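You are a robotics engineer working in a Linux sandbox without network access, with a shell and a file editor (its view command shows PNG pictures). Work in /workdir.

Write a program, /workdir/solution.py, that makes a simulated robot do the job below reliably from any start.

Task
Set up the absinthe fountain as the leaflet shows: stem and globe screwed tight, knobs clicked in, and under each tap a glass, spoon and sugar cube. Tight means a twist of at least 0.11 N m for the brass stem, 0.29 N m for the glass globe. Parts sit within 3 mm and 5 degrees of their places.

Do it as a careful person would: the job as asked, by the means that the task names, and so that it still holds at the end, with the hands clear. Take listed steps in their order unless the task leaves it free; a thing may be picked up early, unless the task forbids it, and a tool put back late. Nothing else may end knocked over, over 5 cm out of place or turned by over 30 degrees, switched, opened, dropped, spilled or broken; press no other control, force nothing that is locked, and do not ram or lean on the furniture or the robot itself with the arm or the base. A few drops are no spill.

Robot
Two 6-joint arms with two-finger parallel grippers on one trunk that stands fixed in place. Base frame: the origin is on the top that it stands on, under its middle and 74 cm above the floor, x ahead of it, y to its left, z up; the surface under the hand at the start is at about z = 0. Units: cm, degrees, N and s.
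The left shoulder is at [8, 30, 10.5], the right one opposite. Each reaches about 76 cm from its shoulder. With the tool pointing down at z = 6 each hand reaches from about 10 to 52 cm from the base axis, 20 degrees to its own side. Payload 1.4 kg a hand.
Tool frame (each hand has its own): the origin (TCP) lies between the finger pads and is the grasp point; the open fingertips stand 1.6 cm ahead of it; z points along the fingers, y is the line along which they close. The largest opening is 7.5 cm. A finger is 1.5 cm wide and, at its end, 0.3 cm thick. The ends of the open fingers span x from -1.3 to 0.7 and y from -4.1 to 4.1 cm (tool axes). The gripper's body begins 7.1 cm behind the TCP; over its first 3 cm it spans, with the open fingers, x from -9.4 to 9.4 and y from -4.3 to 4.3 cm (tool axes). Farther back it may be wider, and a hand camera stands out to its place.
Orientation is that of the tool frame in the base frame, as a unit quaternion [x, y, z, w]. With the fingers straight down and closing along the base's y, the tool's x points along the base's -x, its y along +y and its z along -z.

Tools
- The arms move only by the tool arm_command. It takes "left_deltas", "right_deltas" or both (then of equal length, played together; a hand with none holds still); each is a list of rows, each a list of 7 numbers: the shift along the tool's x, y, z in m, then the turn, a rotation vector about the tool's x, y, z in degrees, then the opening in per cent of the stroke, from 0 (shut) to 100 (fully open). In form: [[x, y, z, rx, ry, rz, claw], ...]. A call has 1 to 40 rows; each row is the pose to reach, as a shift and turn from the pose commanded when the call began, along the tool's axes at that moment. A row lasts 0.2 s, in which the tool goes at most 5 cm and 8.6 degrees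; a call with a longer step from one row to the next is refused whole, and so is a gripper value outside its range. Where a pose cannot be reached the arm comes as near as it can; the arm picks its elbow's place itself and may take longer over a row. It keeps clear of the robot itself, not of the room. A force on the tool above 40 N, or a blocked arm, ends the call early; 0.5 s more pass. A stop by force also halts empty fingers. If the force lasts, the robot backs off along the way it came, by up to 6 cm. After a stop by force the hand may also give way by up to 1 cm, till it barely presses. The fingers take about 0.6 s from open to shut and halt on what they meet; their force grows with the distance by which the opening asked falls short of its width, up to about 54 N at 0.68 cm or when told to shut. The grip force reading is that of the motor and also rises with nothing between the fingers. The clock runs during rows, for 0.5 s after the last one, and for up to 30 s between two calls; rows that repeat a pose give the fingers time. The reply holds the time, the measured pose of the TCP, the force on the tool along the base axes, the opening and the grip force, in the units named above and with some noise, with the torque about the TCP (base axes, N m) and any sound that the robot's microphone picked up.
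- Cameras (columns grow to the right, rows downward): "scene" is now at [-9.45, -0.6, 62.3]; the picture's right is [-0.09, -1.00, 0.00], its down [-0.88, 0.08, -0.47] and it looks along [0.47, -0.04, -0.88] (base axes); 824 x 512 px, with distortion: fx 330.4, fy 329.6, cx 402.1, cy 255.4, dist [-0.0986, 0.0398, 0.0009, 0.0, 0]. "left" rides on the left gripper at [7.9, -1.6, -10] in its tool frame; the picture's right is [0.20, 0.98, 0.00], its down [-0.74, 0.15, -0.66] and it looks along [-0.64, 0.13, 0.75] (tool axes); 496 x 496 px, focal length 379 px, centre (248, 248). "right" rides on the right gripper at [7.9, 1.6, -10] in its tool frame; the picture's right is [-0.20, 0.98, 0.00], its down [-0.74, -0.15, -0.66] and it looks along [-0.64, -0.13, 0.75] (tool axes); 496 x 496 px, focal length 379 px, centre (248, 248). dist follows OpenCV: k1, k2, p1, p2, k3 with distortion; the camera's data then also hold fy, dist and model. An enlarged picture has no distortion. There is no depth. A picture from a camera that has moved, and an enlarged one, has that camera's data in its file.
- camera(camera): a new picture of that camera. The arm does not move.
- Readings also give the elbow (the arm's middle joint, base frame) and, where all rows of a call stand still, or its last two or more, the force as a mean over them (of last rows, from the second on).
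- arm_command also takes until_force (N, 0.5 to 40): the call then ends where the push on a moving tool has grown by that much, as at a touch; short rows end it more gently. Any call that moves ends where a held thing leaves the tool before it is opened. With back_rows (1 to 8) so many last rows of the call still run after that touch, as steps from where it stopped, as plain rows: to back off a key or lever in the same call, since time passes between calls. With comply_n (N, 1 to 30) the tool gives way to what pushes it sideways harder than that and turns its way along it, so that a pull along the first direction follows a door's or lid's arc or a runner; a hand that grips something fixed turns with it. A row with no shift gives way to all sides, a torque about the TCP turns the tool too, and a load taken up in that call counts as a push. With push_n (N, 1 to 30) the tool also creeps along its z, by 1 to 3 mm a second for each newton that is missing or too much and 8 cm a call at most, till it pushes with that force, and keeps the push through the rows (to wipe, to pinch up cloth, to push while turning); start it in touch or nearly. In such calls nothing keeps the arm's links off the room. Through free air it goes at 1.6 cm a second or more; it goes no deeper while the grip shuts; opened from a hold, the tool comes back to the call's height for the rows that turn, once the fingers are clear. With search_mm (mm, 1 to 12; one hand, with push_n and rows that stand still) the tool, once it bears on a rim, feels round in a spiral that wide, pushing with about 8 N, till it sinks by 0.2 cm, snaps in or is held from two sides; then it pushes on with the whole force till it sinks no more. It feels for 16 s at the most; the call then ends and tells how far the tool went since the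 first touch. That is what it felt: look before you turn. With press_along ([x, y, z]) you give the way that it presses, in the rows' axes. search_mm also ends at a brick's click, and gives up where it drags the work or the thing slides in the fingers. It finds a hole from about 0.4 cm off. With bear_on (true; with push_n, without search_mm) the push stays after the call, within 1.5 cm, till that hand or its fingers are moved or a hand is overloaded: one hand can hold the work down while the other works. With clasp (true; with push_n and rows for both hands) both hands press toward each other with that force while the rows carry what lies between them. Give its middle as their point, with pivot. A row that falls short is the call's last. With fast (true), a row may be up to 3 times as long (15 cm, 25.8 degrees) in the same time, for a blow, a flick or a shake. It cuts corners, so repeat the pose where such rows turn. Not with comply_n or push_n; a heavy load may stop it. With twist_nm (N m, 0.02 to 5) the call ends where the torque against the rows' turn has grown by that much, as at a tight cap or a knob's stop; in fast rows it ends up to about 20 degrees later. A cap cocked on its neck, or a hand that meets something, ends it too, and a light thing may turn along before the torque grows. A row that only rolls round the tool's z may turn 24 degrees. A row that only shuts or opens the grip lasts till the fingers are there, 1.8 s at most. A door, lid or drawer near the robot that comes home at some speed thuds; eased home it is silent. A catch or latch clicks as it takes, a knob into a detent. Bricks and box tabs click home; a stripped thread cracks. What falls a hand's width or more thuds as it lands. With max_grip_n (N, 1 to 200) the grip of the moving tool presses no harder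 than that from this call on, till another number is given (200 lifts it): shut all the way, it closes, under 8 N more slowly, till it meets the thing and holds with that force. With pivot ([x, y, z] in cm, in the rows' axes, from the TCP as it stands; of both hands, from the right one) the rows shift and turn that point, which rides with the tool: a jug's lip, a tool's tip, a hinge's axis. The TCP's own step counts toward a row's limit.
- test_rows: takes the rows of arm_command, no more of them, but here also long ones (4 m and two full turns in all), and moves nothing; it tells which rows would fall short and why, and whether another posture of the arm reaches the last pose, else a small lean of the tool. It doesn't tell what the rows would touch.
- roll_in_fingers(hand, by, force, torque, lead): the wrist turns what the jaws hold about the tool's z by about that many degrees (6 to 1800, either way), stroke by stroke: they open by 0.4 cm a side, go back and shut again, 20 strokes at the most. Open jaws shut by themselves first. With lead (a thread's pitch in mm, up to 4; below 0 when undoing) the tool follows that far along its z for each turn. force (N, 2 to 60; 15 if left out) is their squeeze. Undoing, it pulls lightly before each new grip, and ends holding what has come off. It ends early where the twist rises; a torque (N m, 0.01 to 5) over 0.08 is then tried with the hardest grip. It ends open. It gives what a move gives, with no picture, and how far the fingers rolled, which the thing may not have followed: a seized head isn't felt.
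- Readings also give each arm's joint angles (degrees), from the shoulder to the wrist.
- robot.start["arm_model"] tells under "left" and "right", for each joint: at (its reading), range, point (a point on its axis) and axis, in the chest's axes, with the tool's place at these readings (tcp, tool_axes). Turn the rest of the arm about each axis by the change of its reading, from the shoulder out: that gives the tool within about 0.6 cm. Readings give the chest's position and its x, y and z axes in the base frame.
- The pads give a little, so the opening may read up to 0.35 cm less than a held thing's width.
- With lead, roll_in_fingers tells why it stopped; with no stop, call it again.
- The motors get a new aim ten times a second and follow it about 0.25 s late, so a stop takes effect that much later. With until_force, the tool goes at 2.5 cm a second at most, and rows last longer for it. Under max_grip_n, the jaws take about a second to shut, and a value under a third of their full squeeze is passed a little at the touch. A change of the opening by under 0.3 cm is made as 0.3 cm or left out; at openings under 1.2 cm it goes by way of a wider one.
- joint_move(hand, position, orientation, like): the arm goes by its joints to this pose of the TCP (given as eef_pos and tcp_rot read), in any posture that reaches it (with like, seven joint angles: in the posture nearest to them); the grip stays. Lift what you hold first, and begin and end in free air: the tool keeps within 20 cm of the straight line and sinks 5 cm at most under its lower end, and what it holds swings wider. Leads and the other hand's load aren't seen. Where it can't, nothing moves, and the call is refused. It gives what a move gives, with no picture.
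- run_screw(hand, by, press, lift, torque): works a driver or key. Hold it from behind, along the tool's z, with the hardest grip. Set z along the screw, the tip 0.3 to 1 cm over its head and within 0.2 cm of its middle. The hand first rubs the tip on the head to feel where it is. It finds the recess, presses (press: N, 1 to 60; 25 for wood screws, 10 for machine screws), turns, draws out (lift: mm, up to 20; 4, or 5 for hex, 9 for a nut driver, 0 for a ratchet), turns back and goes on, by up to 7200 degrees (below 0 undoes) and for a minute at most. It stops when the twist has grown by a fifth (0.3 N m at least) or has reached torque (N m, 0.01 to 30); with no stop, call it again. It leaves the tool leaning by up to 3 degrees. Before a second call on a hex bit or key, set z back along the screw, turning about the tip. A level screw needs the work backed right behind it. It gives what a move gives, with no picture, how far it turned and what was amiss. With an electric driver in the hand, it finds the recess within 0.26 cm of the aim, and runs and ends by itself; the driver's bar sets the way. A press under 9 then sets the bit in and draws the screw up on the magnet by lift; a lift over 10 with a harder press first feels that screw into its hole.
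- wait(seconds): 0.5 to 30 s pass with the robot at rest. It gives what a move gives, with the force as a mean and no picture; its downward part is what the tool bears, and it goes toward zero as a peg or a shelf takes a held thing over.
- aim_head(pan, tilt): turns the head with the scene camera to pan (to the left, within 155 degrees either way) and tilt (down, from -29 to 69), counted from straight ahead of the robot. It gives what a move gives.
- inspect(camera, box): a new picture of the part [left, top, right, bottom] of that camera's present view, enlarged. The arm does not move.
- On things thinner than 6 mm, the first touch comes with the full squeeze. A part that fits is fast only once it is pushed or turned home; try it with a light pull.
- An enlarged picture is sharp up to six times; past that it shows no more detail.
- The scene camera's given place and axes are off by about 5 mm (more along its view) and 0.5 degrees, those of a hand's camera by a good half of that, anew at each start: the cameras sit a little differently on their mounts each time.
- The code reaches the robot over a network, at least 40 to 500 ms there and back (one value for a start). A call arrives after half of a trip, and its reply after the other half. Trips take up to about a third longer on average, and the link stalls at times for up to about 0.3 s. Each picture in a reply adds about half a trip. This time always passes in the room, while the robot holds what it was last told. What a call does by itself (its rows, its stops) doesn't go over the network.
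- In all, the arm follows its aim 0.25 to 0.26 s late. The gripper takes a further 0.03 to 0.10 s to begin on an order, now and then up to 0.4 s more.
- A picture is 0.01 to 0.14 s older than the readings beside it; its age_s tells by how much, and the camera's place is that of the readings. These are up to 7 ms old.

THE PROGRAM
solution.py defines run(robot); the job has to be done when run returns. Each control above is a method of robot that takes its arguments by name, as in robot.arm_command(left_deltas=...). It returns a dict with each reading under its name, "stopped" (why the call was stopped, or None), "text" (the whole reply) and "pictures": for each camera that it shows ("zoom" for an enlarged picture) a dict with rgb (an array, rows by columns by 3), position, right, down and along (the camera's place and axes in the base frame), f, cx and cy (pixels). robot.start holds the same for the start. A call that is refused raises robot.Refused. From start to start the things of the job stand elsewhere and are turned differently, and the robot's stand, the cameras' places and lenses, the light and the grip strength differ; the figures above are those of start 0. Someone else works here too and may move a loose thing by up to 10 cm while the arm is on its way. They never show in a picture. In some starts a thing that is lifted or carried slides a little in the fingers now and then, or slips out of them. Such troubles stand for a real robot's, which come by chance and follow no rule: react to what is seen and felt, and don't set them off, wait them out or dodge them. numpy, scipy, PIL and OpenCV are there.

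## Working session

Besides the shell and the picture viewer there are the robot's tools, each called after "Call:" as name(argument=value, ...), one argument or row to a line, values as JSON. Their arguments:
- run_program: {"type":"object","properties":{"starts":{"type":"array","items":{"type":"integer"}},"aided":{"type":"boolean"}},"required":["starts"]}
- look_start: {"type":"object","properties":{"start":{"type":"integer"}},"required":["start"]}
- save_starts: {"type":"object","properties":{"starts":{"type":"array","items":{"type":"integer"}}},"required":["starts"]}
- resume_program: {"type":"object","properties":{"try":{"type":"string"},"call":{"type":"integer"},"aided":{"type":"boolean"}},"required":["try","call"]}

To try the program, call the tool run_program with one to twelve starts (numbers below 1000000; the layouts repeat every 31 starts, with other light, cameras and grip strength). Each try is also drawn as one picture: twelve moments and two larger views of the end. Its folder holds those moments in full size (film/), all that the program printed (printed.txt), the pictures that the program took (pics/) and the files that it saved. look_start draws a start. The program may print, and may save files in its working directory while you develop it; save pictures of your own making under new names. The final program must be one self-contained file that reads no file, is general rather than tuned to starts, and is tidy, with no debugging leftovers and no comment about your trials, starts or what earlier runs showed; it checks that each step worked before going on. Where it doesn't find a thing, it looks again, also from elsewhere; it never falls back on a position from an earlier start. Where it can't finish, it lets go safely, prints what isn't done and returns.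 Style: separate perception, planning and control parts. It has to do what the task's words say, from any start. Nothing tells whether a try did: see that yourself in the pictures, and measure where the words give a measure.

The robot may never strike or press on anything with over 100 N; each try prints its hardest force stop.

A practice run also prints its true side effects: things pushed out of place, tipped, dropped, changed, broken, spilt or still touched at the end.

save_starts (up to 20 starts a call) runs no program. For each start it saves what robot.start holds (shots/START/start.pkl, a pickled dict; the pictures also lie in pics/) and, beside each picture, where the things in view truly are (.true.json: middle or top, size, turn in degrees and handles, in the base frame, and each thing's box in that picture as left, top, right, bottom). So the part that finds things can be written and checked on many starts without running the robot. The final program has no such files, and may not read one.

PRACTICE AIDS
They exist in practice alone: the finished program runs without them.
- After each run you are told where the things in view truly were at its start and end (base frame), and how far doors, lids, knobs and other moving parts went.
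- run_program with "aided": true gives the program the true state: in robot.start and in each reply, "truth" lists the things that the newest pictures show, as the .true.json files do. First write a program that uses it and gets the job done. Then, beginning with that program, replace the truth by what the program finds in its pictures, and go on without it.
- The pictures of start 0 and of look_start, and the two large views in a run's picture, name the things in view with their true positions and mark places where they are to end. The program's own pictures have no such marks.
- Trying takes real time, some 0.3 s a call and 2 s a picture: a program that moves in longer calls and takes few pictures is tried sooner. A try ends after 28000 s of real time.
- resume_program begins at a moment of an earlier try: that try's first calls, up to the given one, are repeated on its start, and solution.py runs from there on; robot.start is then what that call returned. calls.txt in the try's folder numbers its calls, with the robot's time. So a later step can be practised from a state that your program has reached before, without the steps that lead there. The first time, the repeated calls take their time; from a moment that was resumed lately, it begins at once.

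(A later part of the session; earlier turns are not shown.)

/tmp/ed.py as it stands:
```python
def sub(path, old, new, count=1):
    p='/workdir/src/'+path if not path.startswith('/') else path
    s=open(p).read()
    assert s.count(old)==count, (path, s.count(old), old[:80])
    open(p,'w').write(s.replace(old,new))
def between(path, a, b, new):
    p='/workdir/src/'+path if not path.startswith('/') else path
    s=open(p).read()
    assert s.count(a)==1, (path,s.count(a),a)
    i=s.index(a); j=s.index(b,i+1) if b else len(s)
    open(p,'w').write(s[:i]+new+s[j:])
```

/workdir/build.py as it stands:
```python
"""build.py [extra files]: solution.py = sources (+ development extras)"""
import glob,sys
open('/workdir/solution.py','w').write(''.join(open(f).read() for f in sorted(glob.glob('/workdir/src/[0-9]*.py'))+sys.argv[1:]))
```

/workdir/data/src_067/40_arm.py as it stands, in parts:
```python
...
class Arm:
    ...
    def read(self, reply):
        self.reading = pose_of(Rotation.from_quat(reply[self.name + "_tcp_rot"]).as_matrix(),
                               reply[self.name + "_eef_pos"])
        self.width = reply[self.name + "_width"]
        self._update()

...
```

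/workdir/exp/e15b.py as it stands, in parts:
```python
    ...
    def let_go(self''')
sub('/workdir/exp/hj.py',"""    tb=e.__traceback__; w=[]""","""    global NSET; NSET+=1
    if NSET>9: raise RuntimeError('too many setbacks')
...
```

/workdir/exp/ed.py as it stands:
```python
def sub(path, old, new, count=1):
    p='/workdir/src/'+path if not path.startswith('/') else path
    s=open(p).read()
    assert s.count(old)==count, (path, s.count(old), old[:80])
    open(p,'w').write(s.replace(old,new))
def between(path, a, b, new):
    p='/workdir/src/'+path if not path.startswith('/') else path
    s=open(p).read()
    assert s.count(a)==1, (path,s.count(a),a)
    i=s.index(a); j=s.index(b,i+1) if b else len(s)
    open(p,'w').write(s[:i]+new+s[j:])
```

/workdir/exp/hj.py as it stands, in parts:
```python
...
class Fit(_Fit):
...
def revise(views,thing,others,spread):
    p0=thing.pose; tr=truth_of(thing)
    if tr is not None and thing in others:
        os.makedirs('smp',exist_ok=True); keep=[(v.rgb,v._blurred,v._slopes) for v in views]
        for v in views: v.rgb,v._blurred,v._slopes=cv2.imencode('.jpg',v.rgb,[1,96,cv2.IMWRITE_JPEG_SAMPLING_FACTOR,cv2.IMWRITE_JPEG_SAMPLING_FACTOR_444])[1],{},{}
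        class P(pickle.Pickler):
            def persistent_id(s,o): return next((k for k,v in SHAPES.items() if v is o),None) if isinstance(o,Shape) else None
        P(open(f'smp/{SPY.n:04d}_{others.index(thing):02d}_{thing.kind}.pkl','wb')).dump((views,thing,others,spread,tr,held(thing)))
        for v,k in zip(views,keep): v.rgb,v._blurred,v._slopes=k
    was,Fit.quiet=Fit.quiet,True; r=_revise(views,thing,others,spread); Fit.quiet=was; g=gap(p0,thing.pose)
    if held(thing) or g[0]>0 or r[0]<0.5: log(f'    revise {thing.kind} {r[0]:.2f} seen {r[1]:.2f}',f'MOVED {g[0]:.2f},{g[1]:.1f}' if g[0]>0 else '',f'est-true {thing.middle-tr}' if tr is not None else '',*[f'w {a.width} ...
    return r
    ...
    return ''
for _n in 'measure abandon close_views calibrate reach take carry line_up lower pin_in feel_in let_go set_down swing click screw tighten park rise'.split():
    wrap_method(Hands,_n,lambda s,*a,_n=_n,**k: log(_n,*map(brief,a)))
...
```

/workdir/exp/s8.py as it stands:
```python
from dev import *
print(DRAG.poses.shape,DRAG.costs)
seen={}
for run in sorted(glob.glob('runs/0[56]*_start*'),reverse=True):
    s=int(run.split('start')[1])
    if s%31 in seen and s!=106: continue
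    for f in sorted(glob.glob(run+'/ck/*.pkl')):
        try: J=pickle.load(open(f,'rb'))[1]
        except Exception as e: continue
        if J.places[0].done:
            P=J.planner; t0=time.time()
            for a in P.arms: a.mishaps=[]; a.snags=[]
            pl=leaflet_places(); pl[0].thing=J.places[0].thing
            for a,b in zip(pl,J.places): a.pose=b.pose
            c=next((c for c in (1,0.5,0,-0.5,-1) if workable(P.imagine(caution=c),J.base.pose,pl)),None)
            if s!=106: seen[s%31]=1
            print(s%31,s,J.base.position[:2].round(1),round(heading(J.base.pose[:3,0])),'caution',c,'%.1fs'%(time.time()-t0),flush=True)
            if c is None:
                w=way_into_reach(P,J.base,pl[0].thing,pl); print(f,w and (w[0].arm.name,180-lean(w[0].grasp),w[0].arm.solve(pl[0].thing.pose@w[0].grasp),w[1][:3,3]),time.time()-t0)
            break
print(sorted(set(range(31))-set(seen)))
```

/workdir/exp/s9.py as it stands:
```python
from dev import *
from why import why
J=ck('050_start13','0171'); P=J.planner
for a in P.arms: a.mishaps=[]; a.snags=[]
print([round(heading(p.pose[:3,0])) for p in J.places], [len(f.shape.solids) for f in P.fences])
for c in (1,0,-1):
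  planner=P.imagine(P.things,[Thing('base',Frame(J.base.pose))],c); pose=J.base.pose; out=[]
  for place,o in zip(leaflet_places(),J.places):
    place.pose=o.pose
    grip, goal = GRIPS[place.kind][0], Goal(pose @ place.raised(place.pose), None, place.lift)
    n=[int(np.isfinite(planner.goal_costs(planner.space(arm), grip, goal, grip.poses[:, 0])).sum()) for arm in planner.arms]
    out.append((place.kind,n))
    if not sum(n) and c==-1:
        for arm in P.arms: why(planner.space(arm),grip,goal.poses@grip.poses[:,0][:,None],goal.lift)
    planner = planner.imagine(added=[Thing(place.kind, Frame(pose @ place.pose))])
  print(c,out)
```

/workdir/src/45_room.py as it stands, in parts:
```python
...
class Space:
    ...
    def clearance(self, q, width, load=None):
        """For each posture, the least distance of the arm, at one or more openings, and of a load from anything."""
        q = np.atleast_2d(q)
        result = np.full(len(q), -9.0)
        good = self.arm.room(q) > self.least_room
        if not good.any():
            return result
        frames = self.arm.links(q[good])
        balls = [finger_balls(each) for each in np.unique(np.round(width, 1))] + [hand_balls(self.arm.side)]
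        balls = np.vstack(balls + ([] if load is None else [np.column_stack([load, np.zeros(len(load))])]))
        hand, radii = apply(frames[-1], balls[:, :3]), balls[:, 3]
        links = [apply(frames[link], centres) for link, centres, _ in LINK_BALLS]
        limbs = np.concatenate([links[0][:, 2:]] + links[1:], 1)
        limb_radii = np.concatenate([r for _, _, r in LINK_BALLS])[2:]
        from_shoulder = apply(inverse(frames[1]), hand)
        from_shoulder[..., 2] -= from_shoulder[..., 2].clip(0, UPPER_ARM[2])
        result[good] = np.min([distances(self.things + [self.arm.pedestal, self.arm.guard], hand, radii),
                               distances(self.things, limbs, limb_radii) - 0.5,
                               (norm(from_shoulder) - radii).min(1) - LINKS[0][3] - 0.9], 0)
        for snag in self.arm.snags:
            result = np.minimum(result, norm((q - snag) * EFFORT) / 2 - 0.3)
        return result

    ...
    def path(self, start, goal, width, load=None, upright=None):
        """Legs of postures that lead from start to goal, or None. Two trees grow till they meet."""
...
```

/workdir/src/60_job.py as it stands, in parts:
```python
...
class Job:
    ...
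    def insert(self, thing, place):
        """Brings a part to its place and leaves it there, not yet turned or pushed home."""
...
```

```bash
cd /workdir; cat src/47_grasps.py
```

```text
# ------------------------------------------------------------------------------------------------
# Planning: grasps and stops
# ------------------------------------------------------------------------------------------------

LENS = (7.9, 0, -10)   # about where a hand's camera is, in the tool frame
LIFT = 2.0   # a thing is lifted and lowered by this much straight up


class Grip:
    """A family of grasps on one kind of thing: tool poses in the thing's frame.

    A spot is a point of the thing and how far ahead of the grasp point it lies. Tilts count from
    fingers that point down the thing's axis. Each row of `poses` is one grasp, repeated for all the
    thing's like turns. The open hand comes and goes by `back`. A grip that is not `firm` only
    serves to move a thing about on the table. In a `flat` one the pads square the thing up. For a
    thin thing the fingertips go farther by `press`, to bear on what it lies on.
    """

    def __init__(self, kind, width, force, spots, tilts, best_tilt, ways=(np.eye(4),), spare=0.9, back=3.5,
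                 firm=True, flat=False, press=0):
        self.width, self.force, self.opening = width, force, min(OPENING, width + 2 * spare)
        self.back, self.firm, self.flat, self.press = back, firm, flat, press
        shut, opened = finger_balls(width), np.vstack([finger_balls(self.opening), hand_balls(1)])
        poses, costs = [], []
        for (rank, (spot, depth)), tilt, way in itertools.product(enumerate(spots), tilts, ways):
            pose = shift(*spot) @ way @ rot_y(180 - tilt) @ shift(0, 0, -depth)
            gaps = [(SHAPES[kind].distance(apply(pose, b[:, :3])) - b[:, 3]).min() for b in (shut, opened)]
            if (gaps[0] > -0.1 or not firm) and gaps[1] > 0.2:
                hidden = hidden_by([Thing("fingers", Frame(pose), fingers_shape(width))], SHAPES[kind].skin,
                                   apply(pose, LENS)).mean()
                poses.append(TURNS[kind] @ pose)
                awkward = min(abs(tilt - best_tilt) / 30, 1.5) + 0.5 * rank
                costs.append(awkward + 3 * hidden + 4 * (not firm) + 20 * press)
        self.poses, self.costs = np.array(poses), np.array(costs)


def on_axis(*spots):
    return [((0, 0, height), depth) for height, depth in spots]


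SIDEWAYS = (54, 62, 70, 78, 86, 98, 112, 126, -72, -84, -96, -110, -124)
ACROSS = rot_z([90, 270])
GRIPS = {
    "stem": [Grip("stem", 2.44, 50, on_axis((6.8, 0.55), (8.8, 0.55)), SIDEWAYS, 64, back=4.5),
             Grip("stem", 2.44, 50, on_axis((7.3, 1.15)), (*range(45, 150, 15), *range(-135, -40, 15)), 90,
                  spare=0.65, firm=False)],
    "glass": [Grip("glass", 5.8, 18, on_axis((9.0, 0)), (-15, 0, 12, 24, 36, 48, 60, 74, 88, -60, -74, -88), 20,
                   back=4.5),
              Grip("glass", 4.55, 18, on_axis((5.5, 0.3)), (75, 95, 115, -85, -105), 90, spare=1, back=4.5,
                   firm=False)],
    "spoon": [Grip("spoon", 1.0, 25, [((0, -6.9, 0.1), 0.8)], (-36, -24, -12, 0, 12, 24, 33, 42), 10, ACROSS, 0.8, 2.5),
              *(Grip("spoon", width, 25, [((0, y, 0.1), depth) for depth in (1.3, 1.75)], (-12, 0, 12), 0, ACROSS,
                     0.7, 2.5, firm, press=0.35) for width, y, firm in ((1.0, -6.9, True), (3.3, 0, False)))],
    "cube": [Grip("cube", 1.6, 10, on_axis((1.05, 1.1), (1.15, 1.25)), (-15, 0, 12, 24, 34, 44, 52, 60, 68), 5,
                  spare=0.55, back=2.5, flat=True)],
    "crossarm": [Grip("crossarm", 3.3, 40, on_axis((1.9, 0.3), (2.5, 1.1)), (10, 24, 34, 43, 50), 35,
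                      rot_z(range(0, 180, 15)))],
    "knob": [Grip("knob", 1.76, 50, on_axis((2.7, 1.05), (2.7, 1.28)), SIDEWAYS, 62, spare=0.7, back=3),
             Grip("knob", 1.9, 20, on_axis((2.7, 1.28), (2.7, 1.48)), (75, 100, 128), 90, rot_x([-30, 30, 150, 210]),
                  1.0, 3, False),
             Grip("knob", 3.6, 20, on_axis((1.8, 1.28)), (75, 100, 128), 90, rot_x([-90, 90]), 0.7, 3, False)],
    "globe": [Grip("globe", 5.4, 40, on_axis((10.5, 0.5)), (15, 40, 50, 60, 70, 80, 90, -70, -90), 62, back=4.5)],
    "lid": [Grip("lid", 1.56, 35, on_axis((3.15, 0.95), (3.3, 1.2)), (0, 20, 40, 48, 52, 56), 50, back=2.5)],
}
TWISTS = {
    "stem": Grip("stem", 2.44, 50, on_axis((6.8, 0.3), (8.8, 0.3)), (36, 44, 52, 60, 70, 80), 55, back=4),
    "globe": Grip("globe", 5.4, 40, on_axis((10.5, 0.3)), (40, 48, 56, 64, 72, 80), 60, back=4),
}
DRAG = Grip("stem", 2.2, 50, on_axis((3.2, 0.55)), (48, 54, 60, 66), 60)
HOVER = 0.5
PUSH = Grip("knob", 0, 30, on_axis((KNOB_HEIGHT + HOVER, 1.6)), range(-28, 44, 4), 0, spare=0, back=2.5)


def pose_costs(space, grip, tools, lift, caution=0):
    """What it costs to take or leave a thing with the tool at these poses; infinite where it can't.

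    A caution of 1 widens the margins, and one of -1 narrows them.
    """
    shape, tools, least_room = tools.shape[:-2], tools.reshape(-1, 4, 4), 2.5 + 2 * caution
    stages = [(0, 0, grip.opening, 0.08), (0, lift, grip.width, 0.5), (grip.back, 0, grip.opening, 0.5),
              (grip.back / 2, 0, grip.opening, 0.2), (0, lift / 2, grip.width, 0.2)]
    balls = np.vstack([finger_balls(grip.opening)[:8], hand_balls(space.arm.side)[[0, 3, -1]]])
    above = (tools[:, 2, :3] @ balls[:, :3].T + tools[:, 2, 3:] > balls[:, 3] - 0.1).all(1)
    alive = np.flatnonzero(above & (grip.firm | (tools[:, 2, 3] < GLASS_HEIGHT - 1)))
    costs = np.zeros(len(tools))
    for check in (False, True):
        for back, up, width, needed in stages if check else stages[:3]:
            q = space.arm.solve(shift(0, 0, up) @ tools[alive] @ shift(0, 0, -back))
            room = np.minimum(space.arm.room(q) if check else joint_room(q), 81 - np.abs(q[:, 4]))
            alive, q, room = alive[room > least_room], q[room > least_room], room[room > least_room]
            if check and len(alive):
                gaps = space.clearance(q, width)
                spare = np.maximum(gaps - needed - caution * (0.1 + 0.4 * needed), 0)
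                costs[alive] += 2 / room + (q[:, 4] / 170) ** 2 + 0.25 * np.maximum(2 - gaps, 0) + 0.2 / (spare + 0.25)
                costs[alive] += sum(2 * np.exp(-(norm((q - bad) * EFFORT) / 7) ** 2) for bad in space.arm.mishaps)
                alive = alive[spare > 0]
    result = np.full(len(tools), np.inf)
    result[alive] = costs[alive]
    return result.reshape(shape)


class Goal:
    """Where a thing is to go: equally good poses, on the base if one is given, each with a cost.

    The thing comes straight down from `lift` above.
    """

    def __init__(self, poses, base=None, lift=LIFT, costs=0):
        self.local, self.base, self.lift = np.reshape(poses, (-1, 4, 4)), base, lift
        self.costs = np.broadcast_to(costs, len(self.local))

    @property
    def poses(self):
        return self.local if self.base is None else self.base.pose @ self.local

    @property
    def pose(self):
        return self.poses[0]

    def only(self, index):
        return Goal(self.local[index], self.base, self.lift)


Hold = collections.namedtuple("Hold", "arm grip grasp")
Route = collections.namedtuple("Route", "cost hold first_stop")


def cheapest_chain(first, last, holding, links, detour):
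    """The cheapest run of holds that changes at up to three stops: its cost, first hold and stops."""
    reached, trail, best = first, [], (np.inf, None, [])
    for _ in range(3):
        arrivals = reached + links
        departures = (arrivals.min(1) + detour)[:, None] + links + holding
        trail.append((arrivals.argmin(1), departures.argmin(0)))
        reached = departures.min(0)
        if (reached + last).min() < best[0]:
            hold, halts = (reached + last).argmin(), []
            for came_with, halted_at in reversed(trail):
                halts.insert(0, halted_at[hold])
                hold = came_with[halts[0]]
            best = (reached + last).min(), hold, halts
    return best


class Planner:
    """Finds how a thing gets to its goal: with which arm and grasp, and by which stops on the table."""

    def __init__(self, arms, things, eye):
        self.arms, self.things, self.eye = arms, things, eye
        self.spots, self.table = np.zeros((0, 2)), np.zeros((0, 2))
        self.fences, self.caution = [UNSEEN], 0

    def mark_out(self):
        """Takes the table to lie between the parts seen so far, and keeps the arms from going far beyond them."""
        self.spots = np.vstack([self.spots] + [t.corners()[:, :2] for t in self.things if t.kind in PARTS | FLOORS])
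        sides = ConvexHull(self.spots).equations
        grid = np.array(list(itertools.product(np.arange(14, 52, 4.0), np.arange(*REACH[:, 1], 4.0))))
        self.table = grid[(grid @ sides[:, :2].T + sides[:, 2]).max(1) < 1]
        right, left = self.spots[:, 1].min(), self.spots[:, 1].max()
        known = [right, left] + [thing.position[1] for thing in self.things if thing.kind in BULK]
        self.fences = [fence((REACH[1, 0], 200), (-200, 200)), fence((-200, -28), (-200, 200)),
                       fence((-200, 200), (-200, min(right - 30, -62))), fence((-200, 200), (max(left + 30, 62), 200)),
                       flank((-200, min(known) - 10)), flank((max(known) + 10, 200))]

    def imagine(self, gone=(), added=(), caution=None):
        """A planner for the table as it will be without some things and with others."""
        planner = copy.copy(self)
        planner.things = [thing for thing in self.things if thing not in gone] + list(added)
        planner.caution = self.caution if caution is None else caution
        return planner

    def space(self, arm, without=None, other_parked=True):
        """The arm's free space. What rides on a thing is left out with it."""
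        other = self.arms[arm is self.arms[0]]
        things = [thing for thing in self.things if not (without and thing.frame.rides_on(without.frame))]
        things += [Thing(thing.kind, thing.frame, BULK[thing.kind]) for thing in things if thing.kind in BULK]
        things += [other.guard] + (other.parked_body() if other_parked else other.body())
        return Space(arm, things + self.fences)

    def viewpoints(self, arm, point, thing=None):
        """Postures in which a hand's camera looks down at a point, on a thing or not, the handiest first."""
        random, count = np.random.default_rng(0), 8000
        tools = (rot_z(random.uniform(-180, 180, count)) @ rot_y(random.uniform(130, 205, count))
                 @ rot_z(random.normal(0, 20, count)))
        sight = tools[:, :3, :3] @ arm.mount[:3, :3] @ unit([0, -0.33, 1])
        reach = random.uniform(24, 55, count)
        eyes = point - reach[:, None] * sight
        tools[:, :3, 3] = eyes - tools[:, :3, :3] @ arm.mount[:3, 3]
        q = arm.solve(tools)
        blockers = [other for other in self.things if thing and other is not thing and not other.holds(point)]
        blockers += [each.pedestal for each in self.arms]
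        good = (arm.room(q) > 6) & (sight[:, 2] < -0.3) & ~hidden_by(blockers, eyes, point)
        q, gaps = q[good], self.space(arm).clearance(q[good], OPENING)
        costs = reach[good] + 20 * sight[good, 2] - 6 * gaps
        return q[gaps > 2][np.argsort(costs[gaps > 2])[:60]]

    def vantage(self, point, thing=None):
        """The arm that best looks at a point, and its viewpoints."""
        options = {arm: self.viewpoints(arm, point, thing)[:30] for arm in self.arms}
        arm = max(options, key=lambda arm: len(options[arm]) - 0.2 * norm(arm.foot[:3, 3] - point))
        return arm, options[arm]

    def landmark(self, arm):
        """The thing by which an arm is best calibrated, the base before all, and viewpoints on it."""
        things = [thing for kind in ("base", "crossarm", "stem", "glass", "spoon", "lid", "globe")
                  for thing in self.things if thing.kind == kind and not any(a.held is thing for a in self.arms)]
        options = [(thing, self.viewpoints(arm, thing.middle)) for thing in things]
        return max(options, key=lambda option: min(len(option[1]), 20))

    def goal_costs(self, space, grip, goal, grasps, in_hand=False):
        """The cost of each grasp (rows) at each of a goal's poses (columns)."""
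        tools = goal.poses @ grasps[:, None]
        costs = pose_costs(space, grip, tools, goal.lift, -1 if in_hand else self.caution) + goal.costs
        good = np.isfinite(costs)
        if good.any() and goal.base:
            costs[good] += 1.5 * space.shades(space.arm.solve(tools[good]), goal.pose[:3, 3], self.eye)
            costs[good] += 2 * space.blinds(shift(0, 0, 0.7) @ tools[good])
        return costs if grip.firm or not goal.base else costs + np.inf

    def stops(self, thing, goal):
        """Poses in which a thing could be set down on the way, the handiest first, and their costs.

        A held thing can also go back to where it was taken from.
        """
        others = [other for other in self.things if other is not thing]
        if thing.kind == "spoon":
            poses = [other.pose @ perch for other in others if lean(other.pose) < 5
                     for perch in PERCHES.get(other.kind, ())]
            others, margin = [other for other in others if other.kind not in PERCHES], 0.8
        else:
            attitudes = RESTS[thing.kind][:1]
            attitudes += [rest for rest in RESTS[thing.kind][1:] if abs(lean(rest) - lean(thing.pose)) < 20]
            turned = [rot_z(yaw) @ attitude for attitude in attitudes
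                      for yaw in range(0, 360 // len(TURNS[thing.kind]) if lean(attitude) < 1 else 360, 30)]
            poses = shift(*self.table.T, 0)[:, None] @ np.array(turned)
            others, margin = others + [POLE] + [arm.guard for arm in self.arms], 2.5
        poses = np.reshape(poses, (-1, 4, 4))
        outline = thing.shape.skin[::len(thing.shape.skin) // 30 + 1]
        poses = poses[distances(others, apply(poses, outline), np.zeros(len(outline)), -FAR) > margin]
        costs = 5 + 0.02 * (norm(poses[:, :3, 3] - thing.position) + norm(poses[:, :3, 3] - goal.pose[:3, 3]))
        order = np.argsort(costs + np.random.default_rng(0).exponential(1.5, len(costs)))
        sources = np.reshape([arm.source for arm in self.arms if arm.held is thing], (-1, 4, 4))
        return np.vstack([sources, poses[order]]), np.append([6] * len(sources), costs[order])

    def route(self, thing, goal, by_stops=True):
        """The best way to the goal from the table or from the hand that holds the thing, or None."""
        spaces = {arm: self.space(arm, thing) for arm in self.arms}
        held = next((Hold(arm, arm.grip, inverse(thing.frame.pose)) for arm in self.arms if arm.held is thing), None)
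        families = [(arm, grip, grip.poses[:, 0], False) for arm in self.arms for grip in GRIPS[thing.kind]]
        holding = np.concatenate([grip.costs for _, grip, *_ in families])
        holds, first = [], []
        for arm, grip, *_ in families:
            costs = pose_costs(spaces[arm], grip, thing.pose @ grip.poses, LIFT, self.caution) + (np.inf if held else 0)
            holds += [Hold(arm, grip, row[turn]) for row, turn in zip(grip.poses, costs.argmin(1))]
            first += list(costs.min(1) + grip.costs)
        if held:
            families.append((held.arm, held.grip, held.grasp[None], True))
            holds, first, holding = holds + [held], first + [0], np.append(holding, np.inf)

        def leaving(where):
            return np.concatenate([self.goal_costs(spaces[arm], grip, where, grasps, in_hand)
                                   for arm, grip, grasps, in_hand in families])

        first, last = np.array(first), leaving(goal).min(1)
        if np.isfinite(first + last).any():
            return Route((first + last).min(), holds[(first + last).argmin()], goal)
        if not by_stops or np.isinf(first).all() or np.isinf(last).all():
            return None
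        (stops, detours), turns = self.stops(thing, goal), TURNS[thing.kind]
        links, cost = np.zeros((0, len(holds))), np.inf
        while len(links) < min(len(stops), 600):
            costs = leaving(Goal(stops[len(links):len(links) + 40, None] @ turns))
            links = np.vstack([links, costs.reshape(len(holds), -1, len(turns)).min(2).T])
            cost, hold, halts = cheapest_chain(first, last, holding, links, detours[:len(links)])
            if np.isfinite(cost) and len(links) >= 120 * len(halts) - 40:
                break
        return Route(cost, holds[hold], Goal(stops[halts[0]] @ turns)) if np.isfinite(cost) else None

    def hold(self, thing, grip):
        """The handiest hold on a thing that is to stay about where it is, and its cost."""
        best = np.inf, None
        for arm in self.arms:
            costs = pose_costs(self.space(arm, thing), grip, thing.pose @ grip.poses, 0.7) + grip.costs[:, None]
            if costs.min() < best[0]:
                best = costs.min(), Hold(arm, grip, grip.poses.reshape(-1, 4, 4)[costs.argmin()])
        return best

    def staging(self, thing, goal, present):
        """Poses on the table, free now as well, from which a thing will get to its goal in one go."""
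        both = self.imagine(added=[other for other in present.things if other not in self.things])
        others = self.imagine([thing])
        handy = (pose for pose in both.stops(thing, goal)[0][:300]
                 if others.route(Thing(thing.kind, Frame(pose)), goal, False))
        return np.array(list(itertools.islice(handy, 20)))

    def stroke(self, thing):
        """The best hold to turn an upright part clockwise, or None, and by how many degrees at a time."""
        grip, best = TWISTS[thing.kind], (np.inf, None, 0)
        for arm in self.arms:
            costs = pose_costs(self.space(arm, thing), grip, thing.pose @ grip.poses, 0.4)
            worst = np.maximum.accumulate([np.roll(costs, steps, 1) for steps in range(11)])[3:]
            total = worst + grip.costs[:, None] + 30 / np.arange(3, 11)[:, None, None]
            steps, row, turn = np.unravel_index(total.argmin(), total.shape)
            if total.min() < best[0]:
                best = total.min(), Hold(arm, grip, grip.poses[row, turn]), 10 * (steps + 3)
        return best[1:]

    def push(self, knob):
        """The hold in which pushing a knob strains the wrist least, or None. Fingertips on top serve best."""
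        best = np.inf, None
        for arm, grip in itertools.product(self.arms, (PUSH, GRIPS["knob"][0])):
            grasps = grip.poses.reshape(-1, 4, 4)
            costs = pose_costs(self.space(arm, None if grip is PUSH else knob), grip, knob.pose @ grasps, 0.5)
            q = arm.solve(knob.pose @ grasps)
            pressing = arm.pressing(q, knob.position, 18)
            costs += np.abs(pressing - q).max(1) / 2 + (-joint_room(pressing)).clip(0) + 5 * (grip is not PUSH)
            if costs.min() < best[0]:
                best = costs.min(), Hold(arm, grip, grasps[costs.argmin()])
        return best[1]
```

```bash
cd /workdir; cat src/50_rig.py src/40_arm.py
```

```text
# ------------------------------------------------------------------------------------------------
# Control: moves and pictures
# ------------------------------------------------------------------------------------------------

class Setback(Exception):
    """A move or a look did not go as planned."""


class Lost(Setback):
    """A thing is not where it was thought to be."""

    def __init__(self, thing):
        super().__init__(f"the {thing.kind} is not where it was")
        self.thing = thing


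HEAD_TILT = 55


def pan_to(point):
    return float(np.clip(heading(point - [-3, 0, 0]), -75, 75))


class Rig:
    """The robot's controls, with the arms' models and the head camera's calibration."""

    def __init__(self, robot):
        self.robot = robot
        self.arms = [Arm("left", 1), Arm("right", -1)]
        self.head_error, self.home_pan, self.snaps = np.eye(4), None, 0
        self._note(robot.start)
        self.head_picture = robot.start["pictures"]["scene"]
        self.head_pose = camera_pose(self.head_picture)
        for arm in self.arms:
            arm.picture = robot.start["pictures"][arm.name]
            arm.mount = inverse(arm.reading) @ camera_pose(arm.picture)
            arm.lens.reset(arm.mount, (0.3, 0.25))

    def _note(self, reply):
        self.pan, self.tilt = reply["head pan, tilt"]
        for arm in self.arms:
            arm.read(reply)

    def call(self, control, **arguments):
        try:
            reply = getattr(self.robot, control)(**arguments)
        except self.robot.Refused as refusal:
            raise Setback(f"{control} was refused: {refusal}") from None
        if "left_eef_pos" in reply:
            self._note(reply)
        self.snaps += "snap" in reply["text"].partition("heard")[2]
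        return reply

    def other(self, arm):
        return self.arms[arm is self.arms[0]]

    # Moves

    def rows(self, arm, postures, openings=None, touching=False, **options):
        """Plays postures as rows; openings are in cm.

        In free air they count from where the arm stands, which makes up for its sag. After a call
        in touch with something they count from the last aim, which lies beyond what is touched.
        """
        openings = np.broadcast_to(arm.opening if openings is None else openings, len(postures))
        start, *aims = arm.as_read(arm.bearing(np.array([self.aim(arm), *postures])))
        rows = []
        for T, opening in zip(inverse(start) @ aims, openings):
            twist = to_twist(T)
            rows.append([*(twist[:3] / 100), *np.degrees(twist[3:]), min(100, 100 * opening / OPENING)])
        reply = self.call("arm_command", **{arm.name + "_deltas": np.array(rows).tolist()}, **options)
        arm.opening = float(openings[-1])
        stopped = reply["stopped"] or ""
        arm.aim = postures[-1] if touching and not stopped else None
        if "left the tool" in stopped and arm.held:
            raise Lost(arm.held)
        if "blocked" in stopped or "force" in stopped or "leant on" in reply["text"]:
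            arm.snags.append(arm.q)
            raise Setback(f"the {arm.name} arm met something")
        if "out of reach" in reply["text"] and gap(arm.present(), arm.tool(postures[-1]))[0] > 2:
            arm.snags.append(arm.q)
            raise Setback(f"the {arm.name} arm fell short")
        if stopped and not ("twist_nm" in options and "torque" in stopped):
            raise Setback(f"the {arm.name} arm was {stopped}")
        return reply

    def aim(self, arm):
        return arm.q if arm.aim is None else arm.aim

    def ease(self, arm, posture, step=1.5, **options):
        """Brings the aim to a posture in small steps, in touch with something."""
        start = self.aim(arm)
        count = min(int(np.abs(posture - start).max() / step) + 1, 38)
        return self.rows(arm, list(np.linspace(start, posture, count + 1)[1:]) + [posture], touching=True, **options)

    def relax(self, arm):
        """Takes the aim back to where the arm stands, so that it no longer presses."""
        if arm.aim is not None:
            self.ease(arm, arm.q)
            arm.aim = None

    def follow(self, arm, legs, pace=1.0, rest=1, opening=None):
        """Moves along legs of postures, easing in and out of each."""
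        self.relax(arm)
        timed = []
        for leg in legs:
            T = arm.as_read(leg)
            turns = Rotation.from_matrix(np.swapaxes(T[:-1, :3, :3], 1, 2) @ T[1:, :3, :3]).magnitude()
            efforts = np.maximum(norm(np.diff(T[:, :3, 3], axis=0)) / 3.6, np.degrees(turns) / 7) / pace
            effort = np.concatenate([[0], np.cumsum(efforts + 1e-6)])
            pieces = math.ceil(effort[-1] / 32)
            count = math.ceil(effort[-1] / pieces) + 2
            speeds = np.minimum(np.minimum(np.arange(1, count + 1), np.arange(count, 0, -1)), 3)
            for piece in range(pieces):
                marks = (piece + np.cumsum(speeds) / speeds.sum()) * effort[-1] / pieces
                timed.append(list(np.column_stack([np.interp(marks, effort, joint) for joint in leg.T])))
        timed[-1] += timed[-1][-1:] * rest
        while timed:
            postures = timed.pop(0)
            while timed and len(postures) + len(timed[0]) <= 40:
                postures += timed.pop(0)
            self.rows(arm, postures, opening)

    def line(self, arm, target, step=0.5, turn=2.0):
        """Postures along the straight way from the tool's present pose to a target."""
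        start = arm.present()
        postures = arm.solve(np.array([start] + straight(start, target, step, turn)))
        if arm.room(postures).min() < -1 or gap(start, target)[0] > 7:
            raise Setback("a straight move is out of reach")
        return postures

    def glide(self, arm, target, pace=0.35, within=None):
        """Moves the tool straight to a pose and, if asked, trims it to within so many cm."""
        self.follow(arm, [self.line(arm, target)], pace)
        for _ in range(4) if within else ():
            distance, angle = gap(arm.present(), target)
            if distance < within and angle < 6 * within:
                break
            if distance > 2.5:
                raise Setback(f"the {arm.name} hand did not get there")
            self.rows(arm, [arm.solve(target)] * 2)

    def grip(self, arm, opening, force=None):
        """Opens or shuts the fingers where the hand stands."""
        limit = {} if force is None else {"max_grip_n": force}
        return self.rows(arm, [self.aim(arm)] * 2, opening, arm.aim is not None, **limit)

    # Pictures

    def aim_head(self, pan):
        if abs(pan - self.pan) + abs(HEAD_TILT - self.tilt) > 1:
            self.call("aim_head", pan=float(pan), tilt=HEAD_TILT)
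            self.head_picture = self.call("camera", camera="scene")["pictures"]["scene"]
            self.head_pose = camera_pose(self.head_picture)

    def face(self, point):
        """Turns the head so that it sees a point, if possible as it stood when it was calibrated."""
        pan = pan_to(point)
        if abs(pan - self.home_pan) < 40:
            self.aim_head(self.home_pan)
        elif abs(pan - self.pan) > 25:
            self.aim_head(pan)

    def head_frame(self):
        """The head camera's pose. Its calibration holds best at the pan where it was made."""
        if self.home_pan is None:
            return Frame(self.head_pose @ self.head_error, (0.5, 0.5, 1.0, 0.5, 0.5, 0.5))
        return Frame(self.head_pose @ self.head_error, [0.03 + 0.007 * abs(self.pan - self.home_pan)] * 2)

    def _enlarged(self, camera, picture, pose, points, margin):
        """A picture of the part of a camera's view that holds the points, or None if they are outside."""
        size = np.array(picture["rgb"].shape[1::-1])
        low, high = 0 * size, size
        if points is not None:
            local = apply(inverse(pose), points)
            flat = local[:, :2] / np.maximum(local[:, 2:], 1)
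            k1, k2 = picture.get("dist", (0, 0))[:2]
            square = (flat * flat).sum(1, keepdims=True).clip(0, 2.5)
            pixels = flat * (1 + k1 * square + k2 * square ** 2) * picture["f"] + [picture["cx"], picture["cy"]]
            pad = margin * picture["f"] / max(norm(local).mean(), 1)
            low, high = np.maximum(pixels.min(0) - pad, 0), np.minimum(pixels.max(0) + pad, size)
            if (high - low).min() < 4:
                return None
            half = max(((high - low) / size).max(), 1 / 6) * size / 2
            centre = np.clip((low + high) / 2, half, size - half)
            low, high = centre - half, centre + half
        return self.call("inspect", camera=camera, box=[int(round(v)) for v in (*low, *high)])["pictures"]["zoom"]

    def head_view(self, frame, points=None, margin=1.5):
        """A view from the head, enlarged round the points, or None."""
        picture = self._enlarged("scene", self.head_picture, frame.world, points, margin)
        if picture is None:
            return None
        blockers = [thing for arm in self.arms for thing in arm.body()]
        return View(picture, Frame(inverse(self.head_pose) @ camera_pose(picture), None, frame), blockers)

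    def hand_view(self, arm, points=None, margin=1.5):
        """A view from a hand, enlarged round the points if there are any, or None."""
        if points is None:
            picture = self.call("camera", camera=arm.name)["pictures"][arm.name]
        else:
            picture = self._enlarged(arm.name, arm.picture, arm.lens.world, points, margin)
        if picture is None:
            return None
        frame = Frame(inverse(arm.reading @ arm.mount) @ camera_pose(picture), None, arm.lens)
        return View(picture, frame, [arm.palm, arm.fingers()] + self.other(arm).body())

    def park_both(self):
        """Folds both arms back from the start, out of the head camera's way."""
        for posture in (RAISED, PARKED):
            for arm in self.arms:
                self.follow(arm, [np.linspace(arm.q, posture, 20)])


# ------------------------------------------------------------------------------------------------
# Planning: the arms
# ------------------------------------------------------------------------------------------------

LOWER = np.array([-140, -88, 28, -88, -88, -118.0])
UPPER = np.array([140, 118, 175, 88, 88, 118.0])
RAISED = np.array([0, -10, 80, 40, 0, 0.0])
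PARKED = np.array([0, -24, 76, -14, 0, 0.0])
UPPER_ARM, FOREARM, WRIST = np.array([0, 0, 26.4]), np.array([-6, 0, 24.5]), np.array([0, 0, 7.4])
TOOL = np.array([4.4, 0, 16.63])

# How far an arm's readings may be off: the place and lean of its foot, then its six joints.
ARM_SPREAD = np.array([1.1, 0.7, 0.4, 0.5, 0.7, 0.3, 0.6, 0.6, 0.8, 2.6, 1.9, 2.6])
STIFFNESS = np.array([80, 80, 80, 10, 10, 10.0])   # of the joints, in N m a radian
WEIGHTS = {"stem": 1.7, "glass": 1.1, "crossarm": 1.6, "globe": 2.6}   # in N; the other parts are light
ARM_PLAY = np.diag(np.square([0.08] * 3 + [math.radians(0.25)] * 3))


def link_frames(foot, q):
    """The frames of the six links and of the tool, for any number of postures."""
    q = np.moveaxis(np.asarray(q, float), -1, 0)
    joints = [rot_z(q[0]), shift(2, 0, 0) @ rot_y(q[1]), shift(*UPPER_ARM) @ rot_y(q[2]),
              shift(*FOREARM) @ rot_y(q[3]), shift(*WRIST) @ rot_x(q[4]), rot_z(q[5]), shift(*TOOL)]
    return list(itertools.accumulate(joints, np.matmul, initial=foot))[1:]


def joint_angles(T):
    """The postures that put the tool at poses given from the arm's foot, or as near as the arm gets."""
    wrist = T[..., :3, 3] - T[..., :3, :3] @ TOOL
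    swing = np.degrees(np.arctan2(wrist[..., 1], wrist[..., 0]))
    M = rot_z(-swing) @ T
    pitch = (np.arctan2(M[..., 0, 2], M[..., 2, 2]) + 1) % (2 * np.pi) - 1
    ahead, high = norm(wrist[..., :2]) - 2 - WRIST[2] * np.sin(pitch), wrist[..., 2] - WRIST[2] * np.cos(pitch)
    a, b = norm(UPPER_ARM), norm(FOREARM)
    bend = np.arccos(np.clip((ahead ** 2 + high ** 2 - a * a - b * b) / (2 * a * b), -1, 1))
    shoulder = np.arctan2(ahead, high) - np.arctan2(b * np.sin(bend), a + b * np.cos(bend))
    elbow = bend + math.atan2(-FOREARM[0], FOREARM[2])
    rest = [shoulder, elbow, pitch - shoulder - elbow, -np.arcsin(np.clip(M[..., 1, 2], -1, 1)),
            np.arctan2(M[..., 1, 0], M[..., 1, 1])]
    return np.stack([swing] + [np.degrees(angle) for angle in rest], -1)


def joint_room(q):
    return np.minimum(q - LOWER, UPPER - q).min(-1)


class Arm:
    """One arm: its readings, and what the cameras have shown about where it truly is."""

    def __init__(self, name, side):
        self.name, self.side = name, side
        self.foot = shift(6, 30 * side, 10.5)
        self.error, self.doubt = np.zeros(len(ARM_SPREAD)), np.diag(ARM_SPREAD ** 2)
        self.slack = np.eye(4)
        self.frame = Frame()
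        self.lens = Frame(parent=self.frame)
        self.q = self.reading = self.width = self.aim = None
        self.held = self.grip = self.source = None   # what it holds, how, and where that was taken from
        self.seat = None                             # the held thing's pose in the hand, and its covariance
        self.opening, self.engaged = OPENING, False
        self.snags, self.mishaps = [], []            # postures in which it met something, or anything went wrong
        self.palm = Thing("palm", self.frame, PALM)
        self.pedestal = Thing("pedestal", Frame(self.foot), PEDESTAL)
        self.guard = Thing("guard", Frame(self.foot), GUARD)
        self.lens_mount = Thing("lens mount", self.frame, lens_mount_shape(side))
        self.link_shapes = [Shape().solid(rod(a - 0.7 * r * unit(np.subtract(b, a)),
                                              b + 0.7 * r * unit(np.subtract(b, a)), r))
                            for _, a, b, r in LINKS]

    def read(self, reply):
        self.reading = pose_of(Rotation.from_quat(reply[self.name + "_tcp_rot"]).as_matrix(),
                               reply[self.name + "_eef_pos"])
        self.width = reply[self.name + "_width"]
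        self._update()

    def _update(self):
        self.q = self._posture(self.error)
        self.frame.reset(self.present())

    def _foot_as_read(self, error):
        return self.foot @ from_twist(np.concatenate([error[:3], np.radians(error[3:6])]))

    def _posture(self, error):
        """The true posture behind the present reading, if that has these errors."""
        return joint_angles(inverse(self._foot_as_read(error)) @ self.reading @ self.slack) - error[6:]

    def as_read(self, q):
        """What the tool's pose reads as when the arm truly stands in a posture."""
        return link_frames(self._foot_as_read(self.error), q + self.error[6:])[-1] @ inverse(self.slack)

    def links(self, q):
        return link_frames(self.foot, q)

    def tool(self, q):
        return self.links(q)[-1]

    def present(self):
        return self.tool(self.q)

    def solve(self, T):
        return joint_angles(inverse(self.foot) @ T)

    def room(self, q):
        """Degrees left to a joint's limit, truly and as read, or till the wrist is over the arm's foot."""
        pitches = np.radians(np.cumsum(q[..., 1:4], -1))
        links = np.array([UPPER_ARM, FOREARM, WRIST])
        out = 2 + np.sin(pitches) @ links[:, 2] + np.cos(pitches) @ links[:, 0]
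        return np.min([joint_room(q), joint_room(self.solve(self.as_read(q))) + 0.5, 2 * (out - 8.5)], 0)

    def _screws(self, q, point):
        """How each joint (rows) shifts a point of the tool, in m, and turns the tool."""
        frames = self.links(q)
        axes = np.stack([frame[..., :3, k] for frame, k in zip(frames, (2, 1, 1, 1, 0, 2))], -2)
        levers = point[..., None, :] - np.stack([frame[..., :3, 3] for frame in frames[:6]], -2)
        return np.concatenate([np.cross(axes, levers / 100), axes], -1)

    def pressing(self, q, point, down, twist=0):
        """What to command so that the soft joints, held at q, press down on a point and twist clockwise."""
        return q - np.degrees(self._screws(q, point) @ [0, 0, down, 0, 0, twist] / STIFFNESS)

    def bearing(self, q):
        """What to command so that the soft joints stand at q under the weight of what the hand holds."""
        if not self.held:
            return q
        middle = apply(self.held.frame.pose, self.held.shape.bounds.mean(0))
        return self.pressing(q, (self.tool(q) @ [*middle, 1])[..., :3], -WEIGHTS.get(self.held.kind, 0))

    def _sensitivity(self):
        """How the tool's true pose changes with each of the errors."""
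        reading, columns = self.as_read(self.q), []
        for nudge in 0.01 * np.eye(len(self.error)):
            error = self.error + nudge
            changed = link_frames(self._foot_as_read(error), self.q + error[6:])[-1] @ inverse(self.slack)
            columns.append(to_twist(inverse(changed) @ reading) / 0.01)
        return np.column_stack(columns)

    def loosen(self):
        """Frees the tool's frame for a fit, as far as it is in doubt."""
        self.slack = np.eye(4)
        self._update()
        J = self._sensitivity()
        self.frame.reset(spread=J @ self.doubt @ J.T + ARM_PLAY)

    def learn(self):
        """Takes what a fit made of the tool's frame into the arm's model; the slack takes the rest."""
        frame = self.frame
        gain = self.doubt @ self._sensitivity().T @ np.linalg.inv(frame.covariance)
        self.error = self.error + gain @ to_twist(inverse(frame.expected) @ frame.pose)
        self.doubt = self.doubt - gain @ (frame.covariance - frame.posterior) @ gain.T
        self.doubt = self.doubt + np.diag((0.02 * ARM_SPREAD) ** 2)
        self.slack = inverse(self.reading) @ self.as_read(self.solve(frame.pose))
        self._update()

    def fingers(self):
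        return Thing("fingers", self.frame, fingers_shape(round(self.width, 1)))

    def _body(self, q, frame):
        frames = self.links(q)
        links = [Thing("link", Frame(frames[link[0]]), shape) for link, shape in zip(LINKS, self.link_shapes)]
        hand = [Thing(part.kind, frame, part.shape) for part in (self.palm, self.lens_mount, self.fingers())]
        return hand + links + [self.pedestal]

    def body(self):
        """The arm as it stands now, as things."""
        return self._body(self.q, self.frame)

    def parked_body(self):
        return self._body(PARKED, Frame(self.tool(PARKED)))
```

```bash
cd /workdir; sed -i 's/- LINKS\[0\]\[3\] - 0.9\], 0)/- LINKS[0][3] - 0.3], 0)/' src/45_room.py; grep -n "LINKS\[0\]\[3\]" src/45_room.py; ./py exp/s9.py; W=200 ./lg.sh 067_start111 515 545 | cut -c1-220 | head -70
```

```text
84:                               (norm(from_shoulder) - radii).min(1) - LINKS[0][3] - 0.3], 0)
[0, 0, 0, 0, 0, 0, 0, 0, 0, 0, 0, 0] [1, 1, 1, 1, 1, 1]
1 [('stem', [0, 74]), ('glass', [56, 59]), ('glass', [3, 0]), ('spoon', [5, 3]), ('spoon', [3, 0]), ('cube', [16, 12]), ('cube', [0, 0]), ('crossarm', [0, 16]), ('knob', [5, 92]), ('knob', [0, 22]), ('globe', [0, 26]), ('lid', [0, 31])]
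0 [('stem', [0, 77]), ('glass', [68, 70]), ('glass', [6, 0]), ('spoon', [5, 3]), ('spoon', [3, 0]), ('cube', [16, 12]), ('cube', [2, 0]), ('crossarm', [0, 17]), ('knob', [10, 93]), ('knob', [0, 24]), ('globe', [0, 27]), ('lid', [0, 33])]
-1 [('stem', [0, 79]), ('glass', [79, 78]), ('glass', [18, 0]), ('spoon', [6, 4]), ('spoon', [3, 0]), ('cube', [23, 13]), ('cube', [2, 0]), ('crossarm', [3, 17]), ('knob', [13, 95]), ('knob', [0, 34]), ('globe', [0, 27]), ('lid', [0, 38])]
[515] take knob[ 14.8 -29.1   0.9] right tilt 54 at [-1.   0.2  3.5]
[515] reach knob[ 14.8 -29.1   0.9] right tilt 54 at [-1.   0.2  3.5] 
[520]    fit 0.6s knob 0.76/0.83 mv 0.81,1.1; tool [-0.07 -0.05 -0.06  0.01 -0.27  0.1 ]
[527]    width 1.63
[528]       OFF [-0.13 -0.22 -1.44] dq [ 0.2  1.4  2.  -3.8  0.8  0.3] knob
[531]    fit 0.1s knob 0.84 mv 0.46,5.2;
[531]     revise knob 0.84 seen 0.89   w 1.63
[531]    fit 0.5s knob 0.63/0.84 mv 0.04,0.6; tool [-0.01  0.01 -0.   -0.06 -0.05  0.1 ]
[531]     revise knob 0.77 seen 1.37   w 1.63
[531] carry right goal[27.1 -8.8 17.3]
[532] pin_in right goal[27.1 -8.8 17.3] 
[532] line_up right goal[27.1 -8.8 17.3] 1.70  0.05
[536]    fit 0.1s knob 0.83 mv 0.13,0.1;
[536]    fit 0.8s base 0.00/0.00 mv 0.00,0.1; stem 0.59/0.69 mv 0.01,0.2; crossarm 0.66/0.66 mv 0.07,0.3; knob 0.00/0.83 mv 0.15,0.1; tool [-0.   -0.07  0.04 -0.02  0.02 -0.17]
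[536]    fit 0.7s base 0.00/0.00 mv 0.01,0.1; stem 0.70/0.60 mv 0.01,0.2; crossarm 0.66/0.66 mv 0.06,0.3; knob 0.82/0.54 mv 0.09,1.3; tool [-0.   -0.06  0.04  0.05 -0.   -0.16]
[536]     revise knob 0.72 seen 1.41   w 1.65
[541]    fit 0.1s knob 0.83 mv 0.07,0.4;
[541]    fit 0.9s base 0.00/0.00 mv 0.01,0.1; stem 0.60/0.80 mv 0.01,0.1; crossarm 0.65/0.67 mv 0.03,0.1; knob 0.55/0.82 mv 0.10,1.0; tool [ 0.03 -0.05 -0.01  0.02 -0.05 -0.27]
[541]     revise knob 0.73 seen 1.36   w 1.65
[541] lower right goal[27.2 -8.8 17.3] 1.20
```

```bash
cd /workdir; timeout 570 ./py exp/s8.py
```

```text
(2, 36, 4, 4) [0.07 0.24]
22 115 [31.8 -4.1] 91 caution 1 0.4s
21 114 [ 28.3 -17.2] 62 caution 1 0.3s
20 113 [22.9 -0.3] 96 caution 1 0.4s
19 112 [ 32.8 -16.4] 84 caution 1 0.4s
18 111 [26.8 -1.2] 92 caution 1 0.4s
17 110 [ 33.5 -30.1] 89 caution 1 0.4s
16 109 [24.5 -9.2] 159 caution 1 0.4s
15 108 [32.6 -9.7] 90 caution 1 0.3s
11 135 [ 23.3 -50.4] 0 caution 1 0.3s
10 134 [31.8  2.2] 95 caution 1 0.3s
8 132 [32.9 11. ] 91 caution 1 0.3s
7 131 [ 33.1 -19.1] 90 caution 1 0.4s
13 106 [18.7 26.6] 88 caution None 0.4s
runs/066_start106/ck/0219.pkl ('right', 60.000000000000014, array([80.  , 31.76, 94.24, -5.35, 10.38,  6.03]), array([ 1.5, -2.6,  0. ])) 0.9825534820556641
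12 105 [22.3 -4.7] 179 caution 1 0.3s
6 99 [30.6 17.4] 86 caution 1 0.3s
9 102 [14.8  2.5] 92 caution 1 0.2s
5 98 [31.2 24.3] 86 caution 1 0.3s
4 97 [20.4 -7.6] 109 caution 1 0.3s
3 96 [33.2 -5.6] 92 caution 1 0.3s
2 95 [31.4 10.7] 86 caution 1 0.3s
1 94 [24.3 -1.2] 87 caution 1 0.3s
0 93 [ 23.6 -11.4] 123 caution 1 0.6s
30 30 [30.8 -6. ] 96 caution 1 0.4s
29 29 [ 22.  -15.6] 110 caution 1 0.4s
28 28 [32.9 -7.3] 92 caution 1 0.5s
27 27 [24.2  0.1] 164 caution 1 0.4s
24 55 [31.6 21.8] 91 caution 1 0.3s
26 26 [16.4  1.6] 74 caution 1 0.3s
25 25 [22.8 10.1] 169 caution 1 0.2s
23 23 [ 27.1 -19. ] 105 caution 1 0.3s
14 14 [33.6  4.4] 89 caution 1 0.3s
13 13 [18.6 20.2] 89 caution 0.5 0.3s
[]
```

```bash
cd /workdir; python - <<'E'
import sys; sys.path.insert(0,'exp')
from ed import *
s=open('exp/hj.py').read()
a=s.index("    if tr is not None and thing in others:\n        os.makedirs('smp'")
b=s.index("    was,Fit.quiet=Fit.quiet,True")
s=s[:a]+s[b:]
s=s.replace("set_down swing click","set_down swing drag click")
open('exp/hj.py','w').write(s)
E
python build.py exp/hj.py; echo 066_start106/ck/0219.pkl > resume.txt; sed -n 215,222p runs/066_start106/calls.txt | cut -c1-150
```

```text
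215 496.6 s arm_command
216 498.3 s arm_command
217 500.4 s arm_command
218 500.7 s inspect
219 501.0 s camera
220 503.0 s inspect
221 503.6 s inspect
222 504.3 s inspect
```

Call:
resume_program(
  try="066_start106",
  call=219,
)

```text
start 106: the program ran to its end; ended at 2802 s after 1225 calls; force stops 0; side effects: none; picture: runs/068_start106/film.png
truly, at the start (base frame, cm): marble base middle [18.7, 21.2, 2.6], turned -92.0 degrees; brass crossarm middle [40.4, -21.2, 1.5], turned 78.0 degrees; brass lid middle [55.6, 51.7, 1.9], turned -41.0 degrees; absinthe glass middle [34.5, 41.1, 5.0], turned 32.0 degrees; slotted spoon middle [42.1, 12.9, 1.7], turned -2.0 degrees; sugar cube middle [38.7, 29.5, 1.2], turned -79.0 degrees; absinthe glass middle [18.8, 46.7, 5.0], turned 114.0 degrees; slotted spoon middle [47.9, 12.7, 1.7], turned -2.0 degrees; sugar cube middle [39.9, 25.2, 1.2], turned -69.0 degrees; brass stem middle [29.9, -2.7, 1.5], turned 102.0 degrees; green tap knob middle [11.7, 3.5, 0.9], turned -78.0 degrees; green tap knob middle [30.3, 27.7, 0.9], turned 154.0 degrees; glass globe middle [24.8, 59.6, 5.6], turned -114.0 degrees; sugar dish middle [39.3, 27.4, 0.4], turned -74.0 degrees; spoon rest middle [45.1, 14.1, 0.8], turned -92.0 degrees; fountain leaflet middle [63.8, 24.1, 13.3], turned -92.0 degrees
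truly, at the end (base frame, cm): marble base middle [18.8, 24.2, 2.6], turned -90.0 degrees; brass crossarm middle [18.7, 24.2, 17.7], turned 89.0 degrees; brass lid middle [18.7, 24.1, 31.5], turned 72.0 degrees; absinthe glass middle [18.7, 14.4, 7.1], turned 8.0 degrees; slotted spoon middle [21.2, 33.9, 12.3], turned 90.0 degrees; sugar cube middle [18.7, 14.4, 13.2], turned 0.0 degrees; absinthe glass middle [18.8, 33.9, 7.1], turned 33.0 degrees; slotted spoon middle [21.2, 14.4, 12.3], turned 90.0 degrees; sugar cube middle [18.6, 33.8, 13.2], turned 0.0 degrees; brass stem middle [18.8, 24.2, 12.2], turned -90.0 degrees; green tap knob middle [18.8, 31.7, 19.0], turned -58.0 degrees; green tap knob middle [18.6, 16.7, 19.0], turned -37.0 degrees; glass globe middle [18.8, 24.2, 24.8], turned 79.0 degrees
glass@244 stem@273 glass@330 glass@357 spoon@420 spoon@454 cube@483 cube@513 crossarm@554 Setback: the right arm met something
[625]   ^ at fill>click>ease>_rows>rows
knob@728 knob@729 Setback: the globe is not where it was
[765]   ^ at fill>insert>bring>take>reach
[765] look again ['globe']
[775] still missing []
globe@920 Setback: no way was found to bring the lid to its place
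[1083]   ^ at fill>insert>bring
Setback: no way was found to bring the lid to its place
[1262]   ^ at fill>insert>bring
Setback: no way was found to bring the lid to its place
[1411]   ^ at fill>insert>bring
lid@1442 The fountain is set up.

END calls 1444 real 1741s cpu 475s sim None
```

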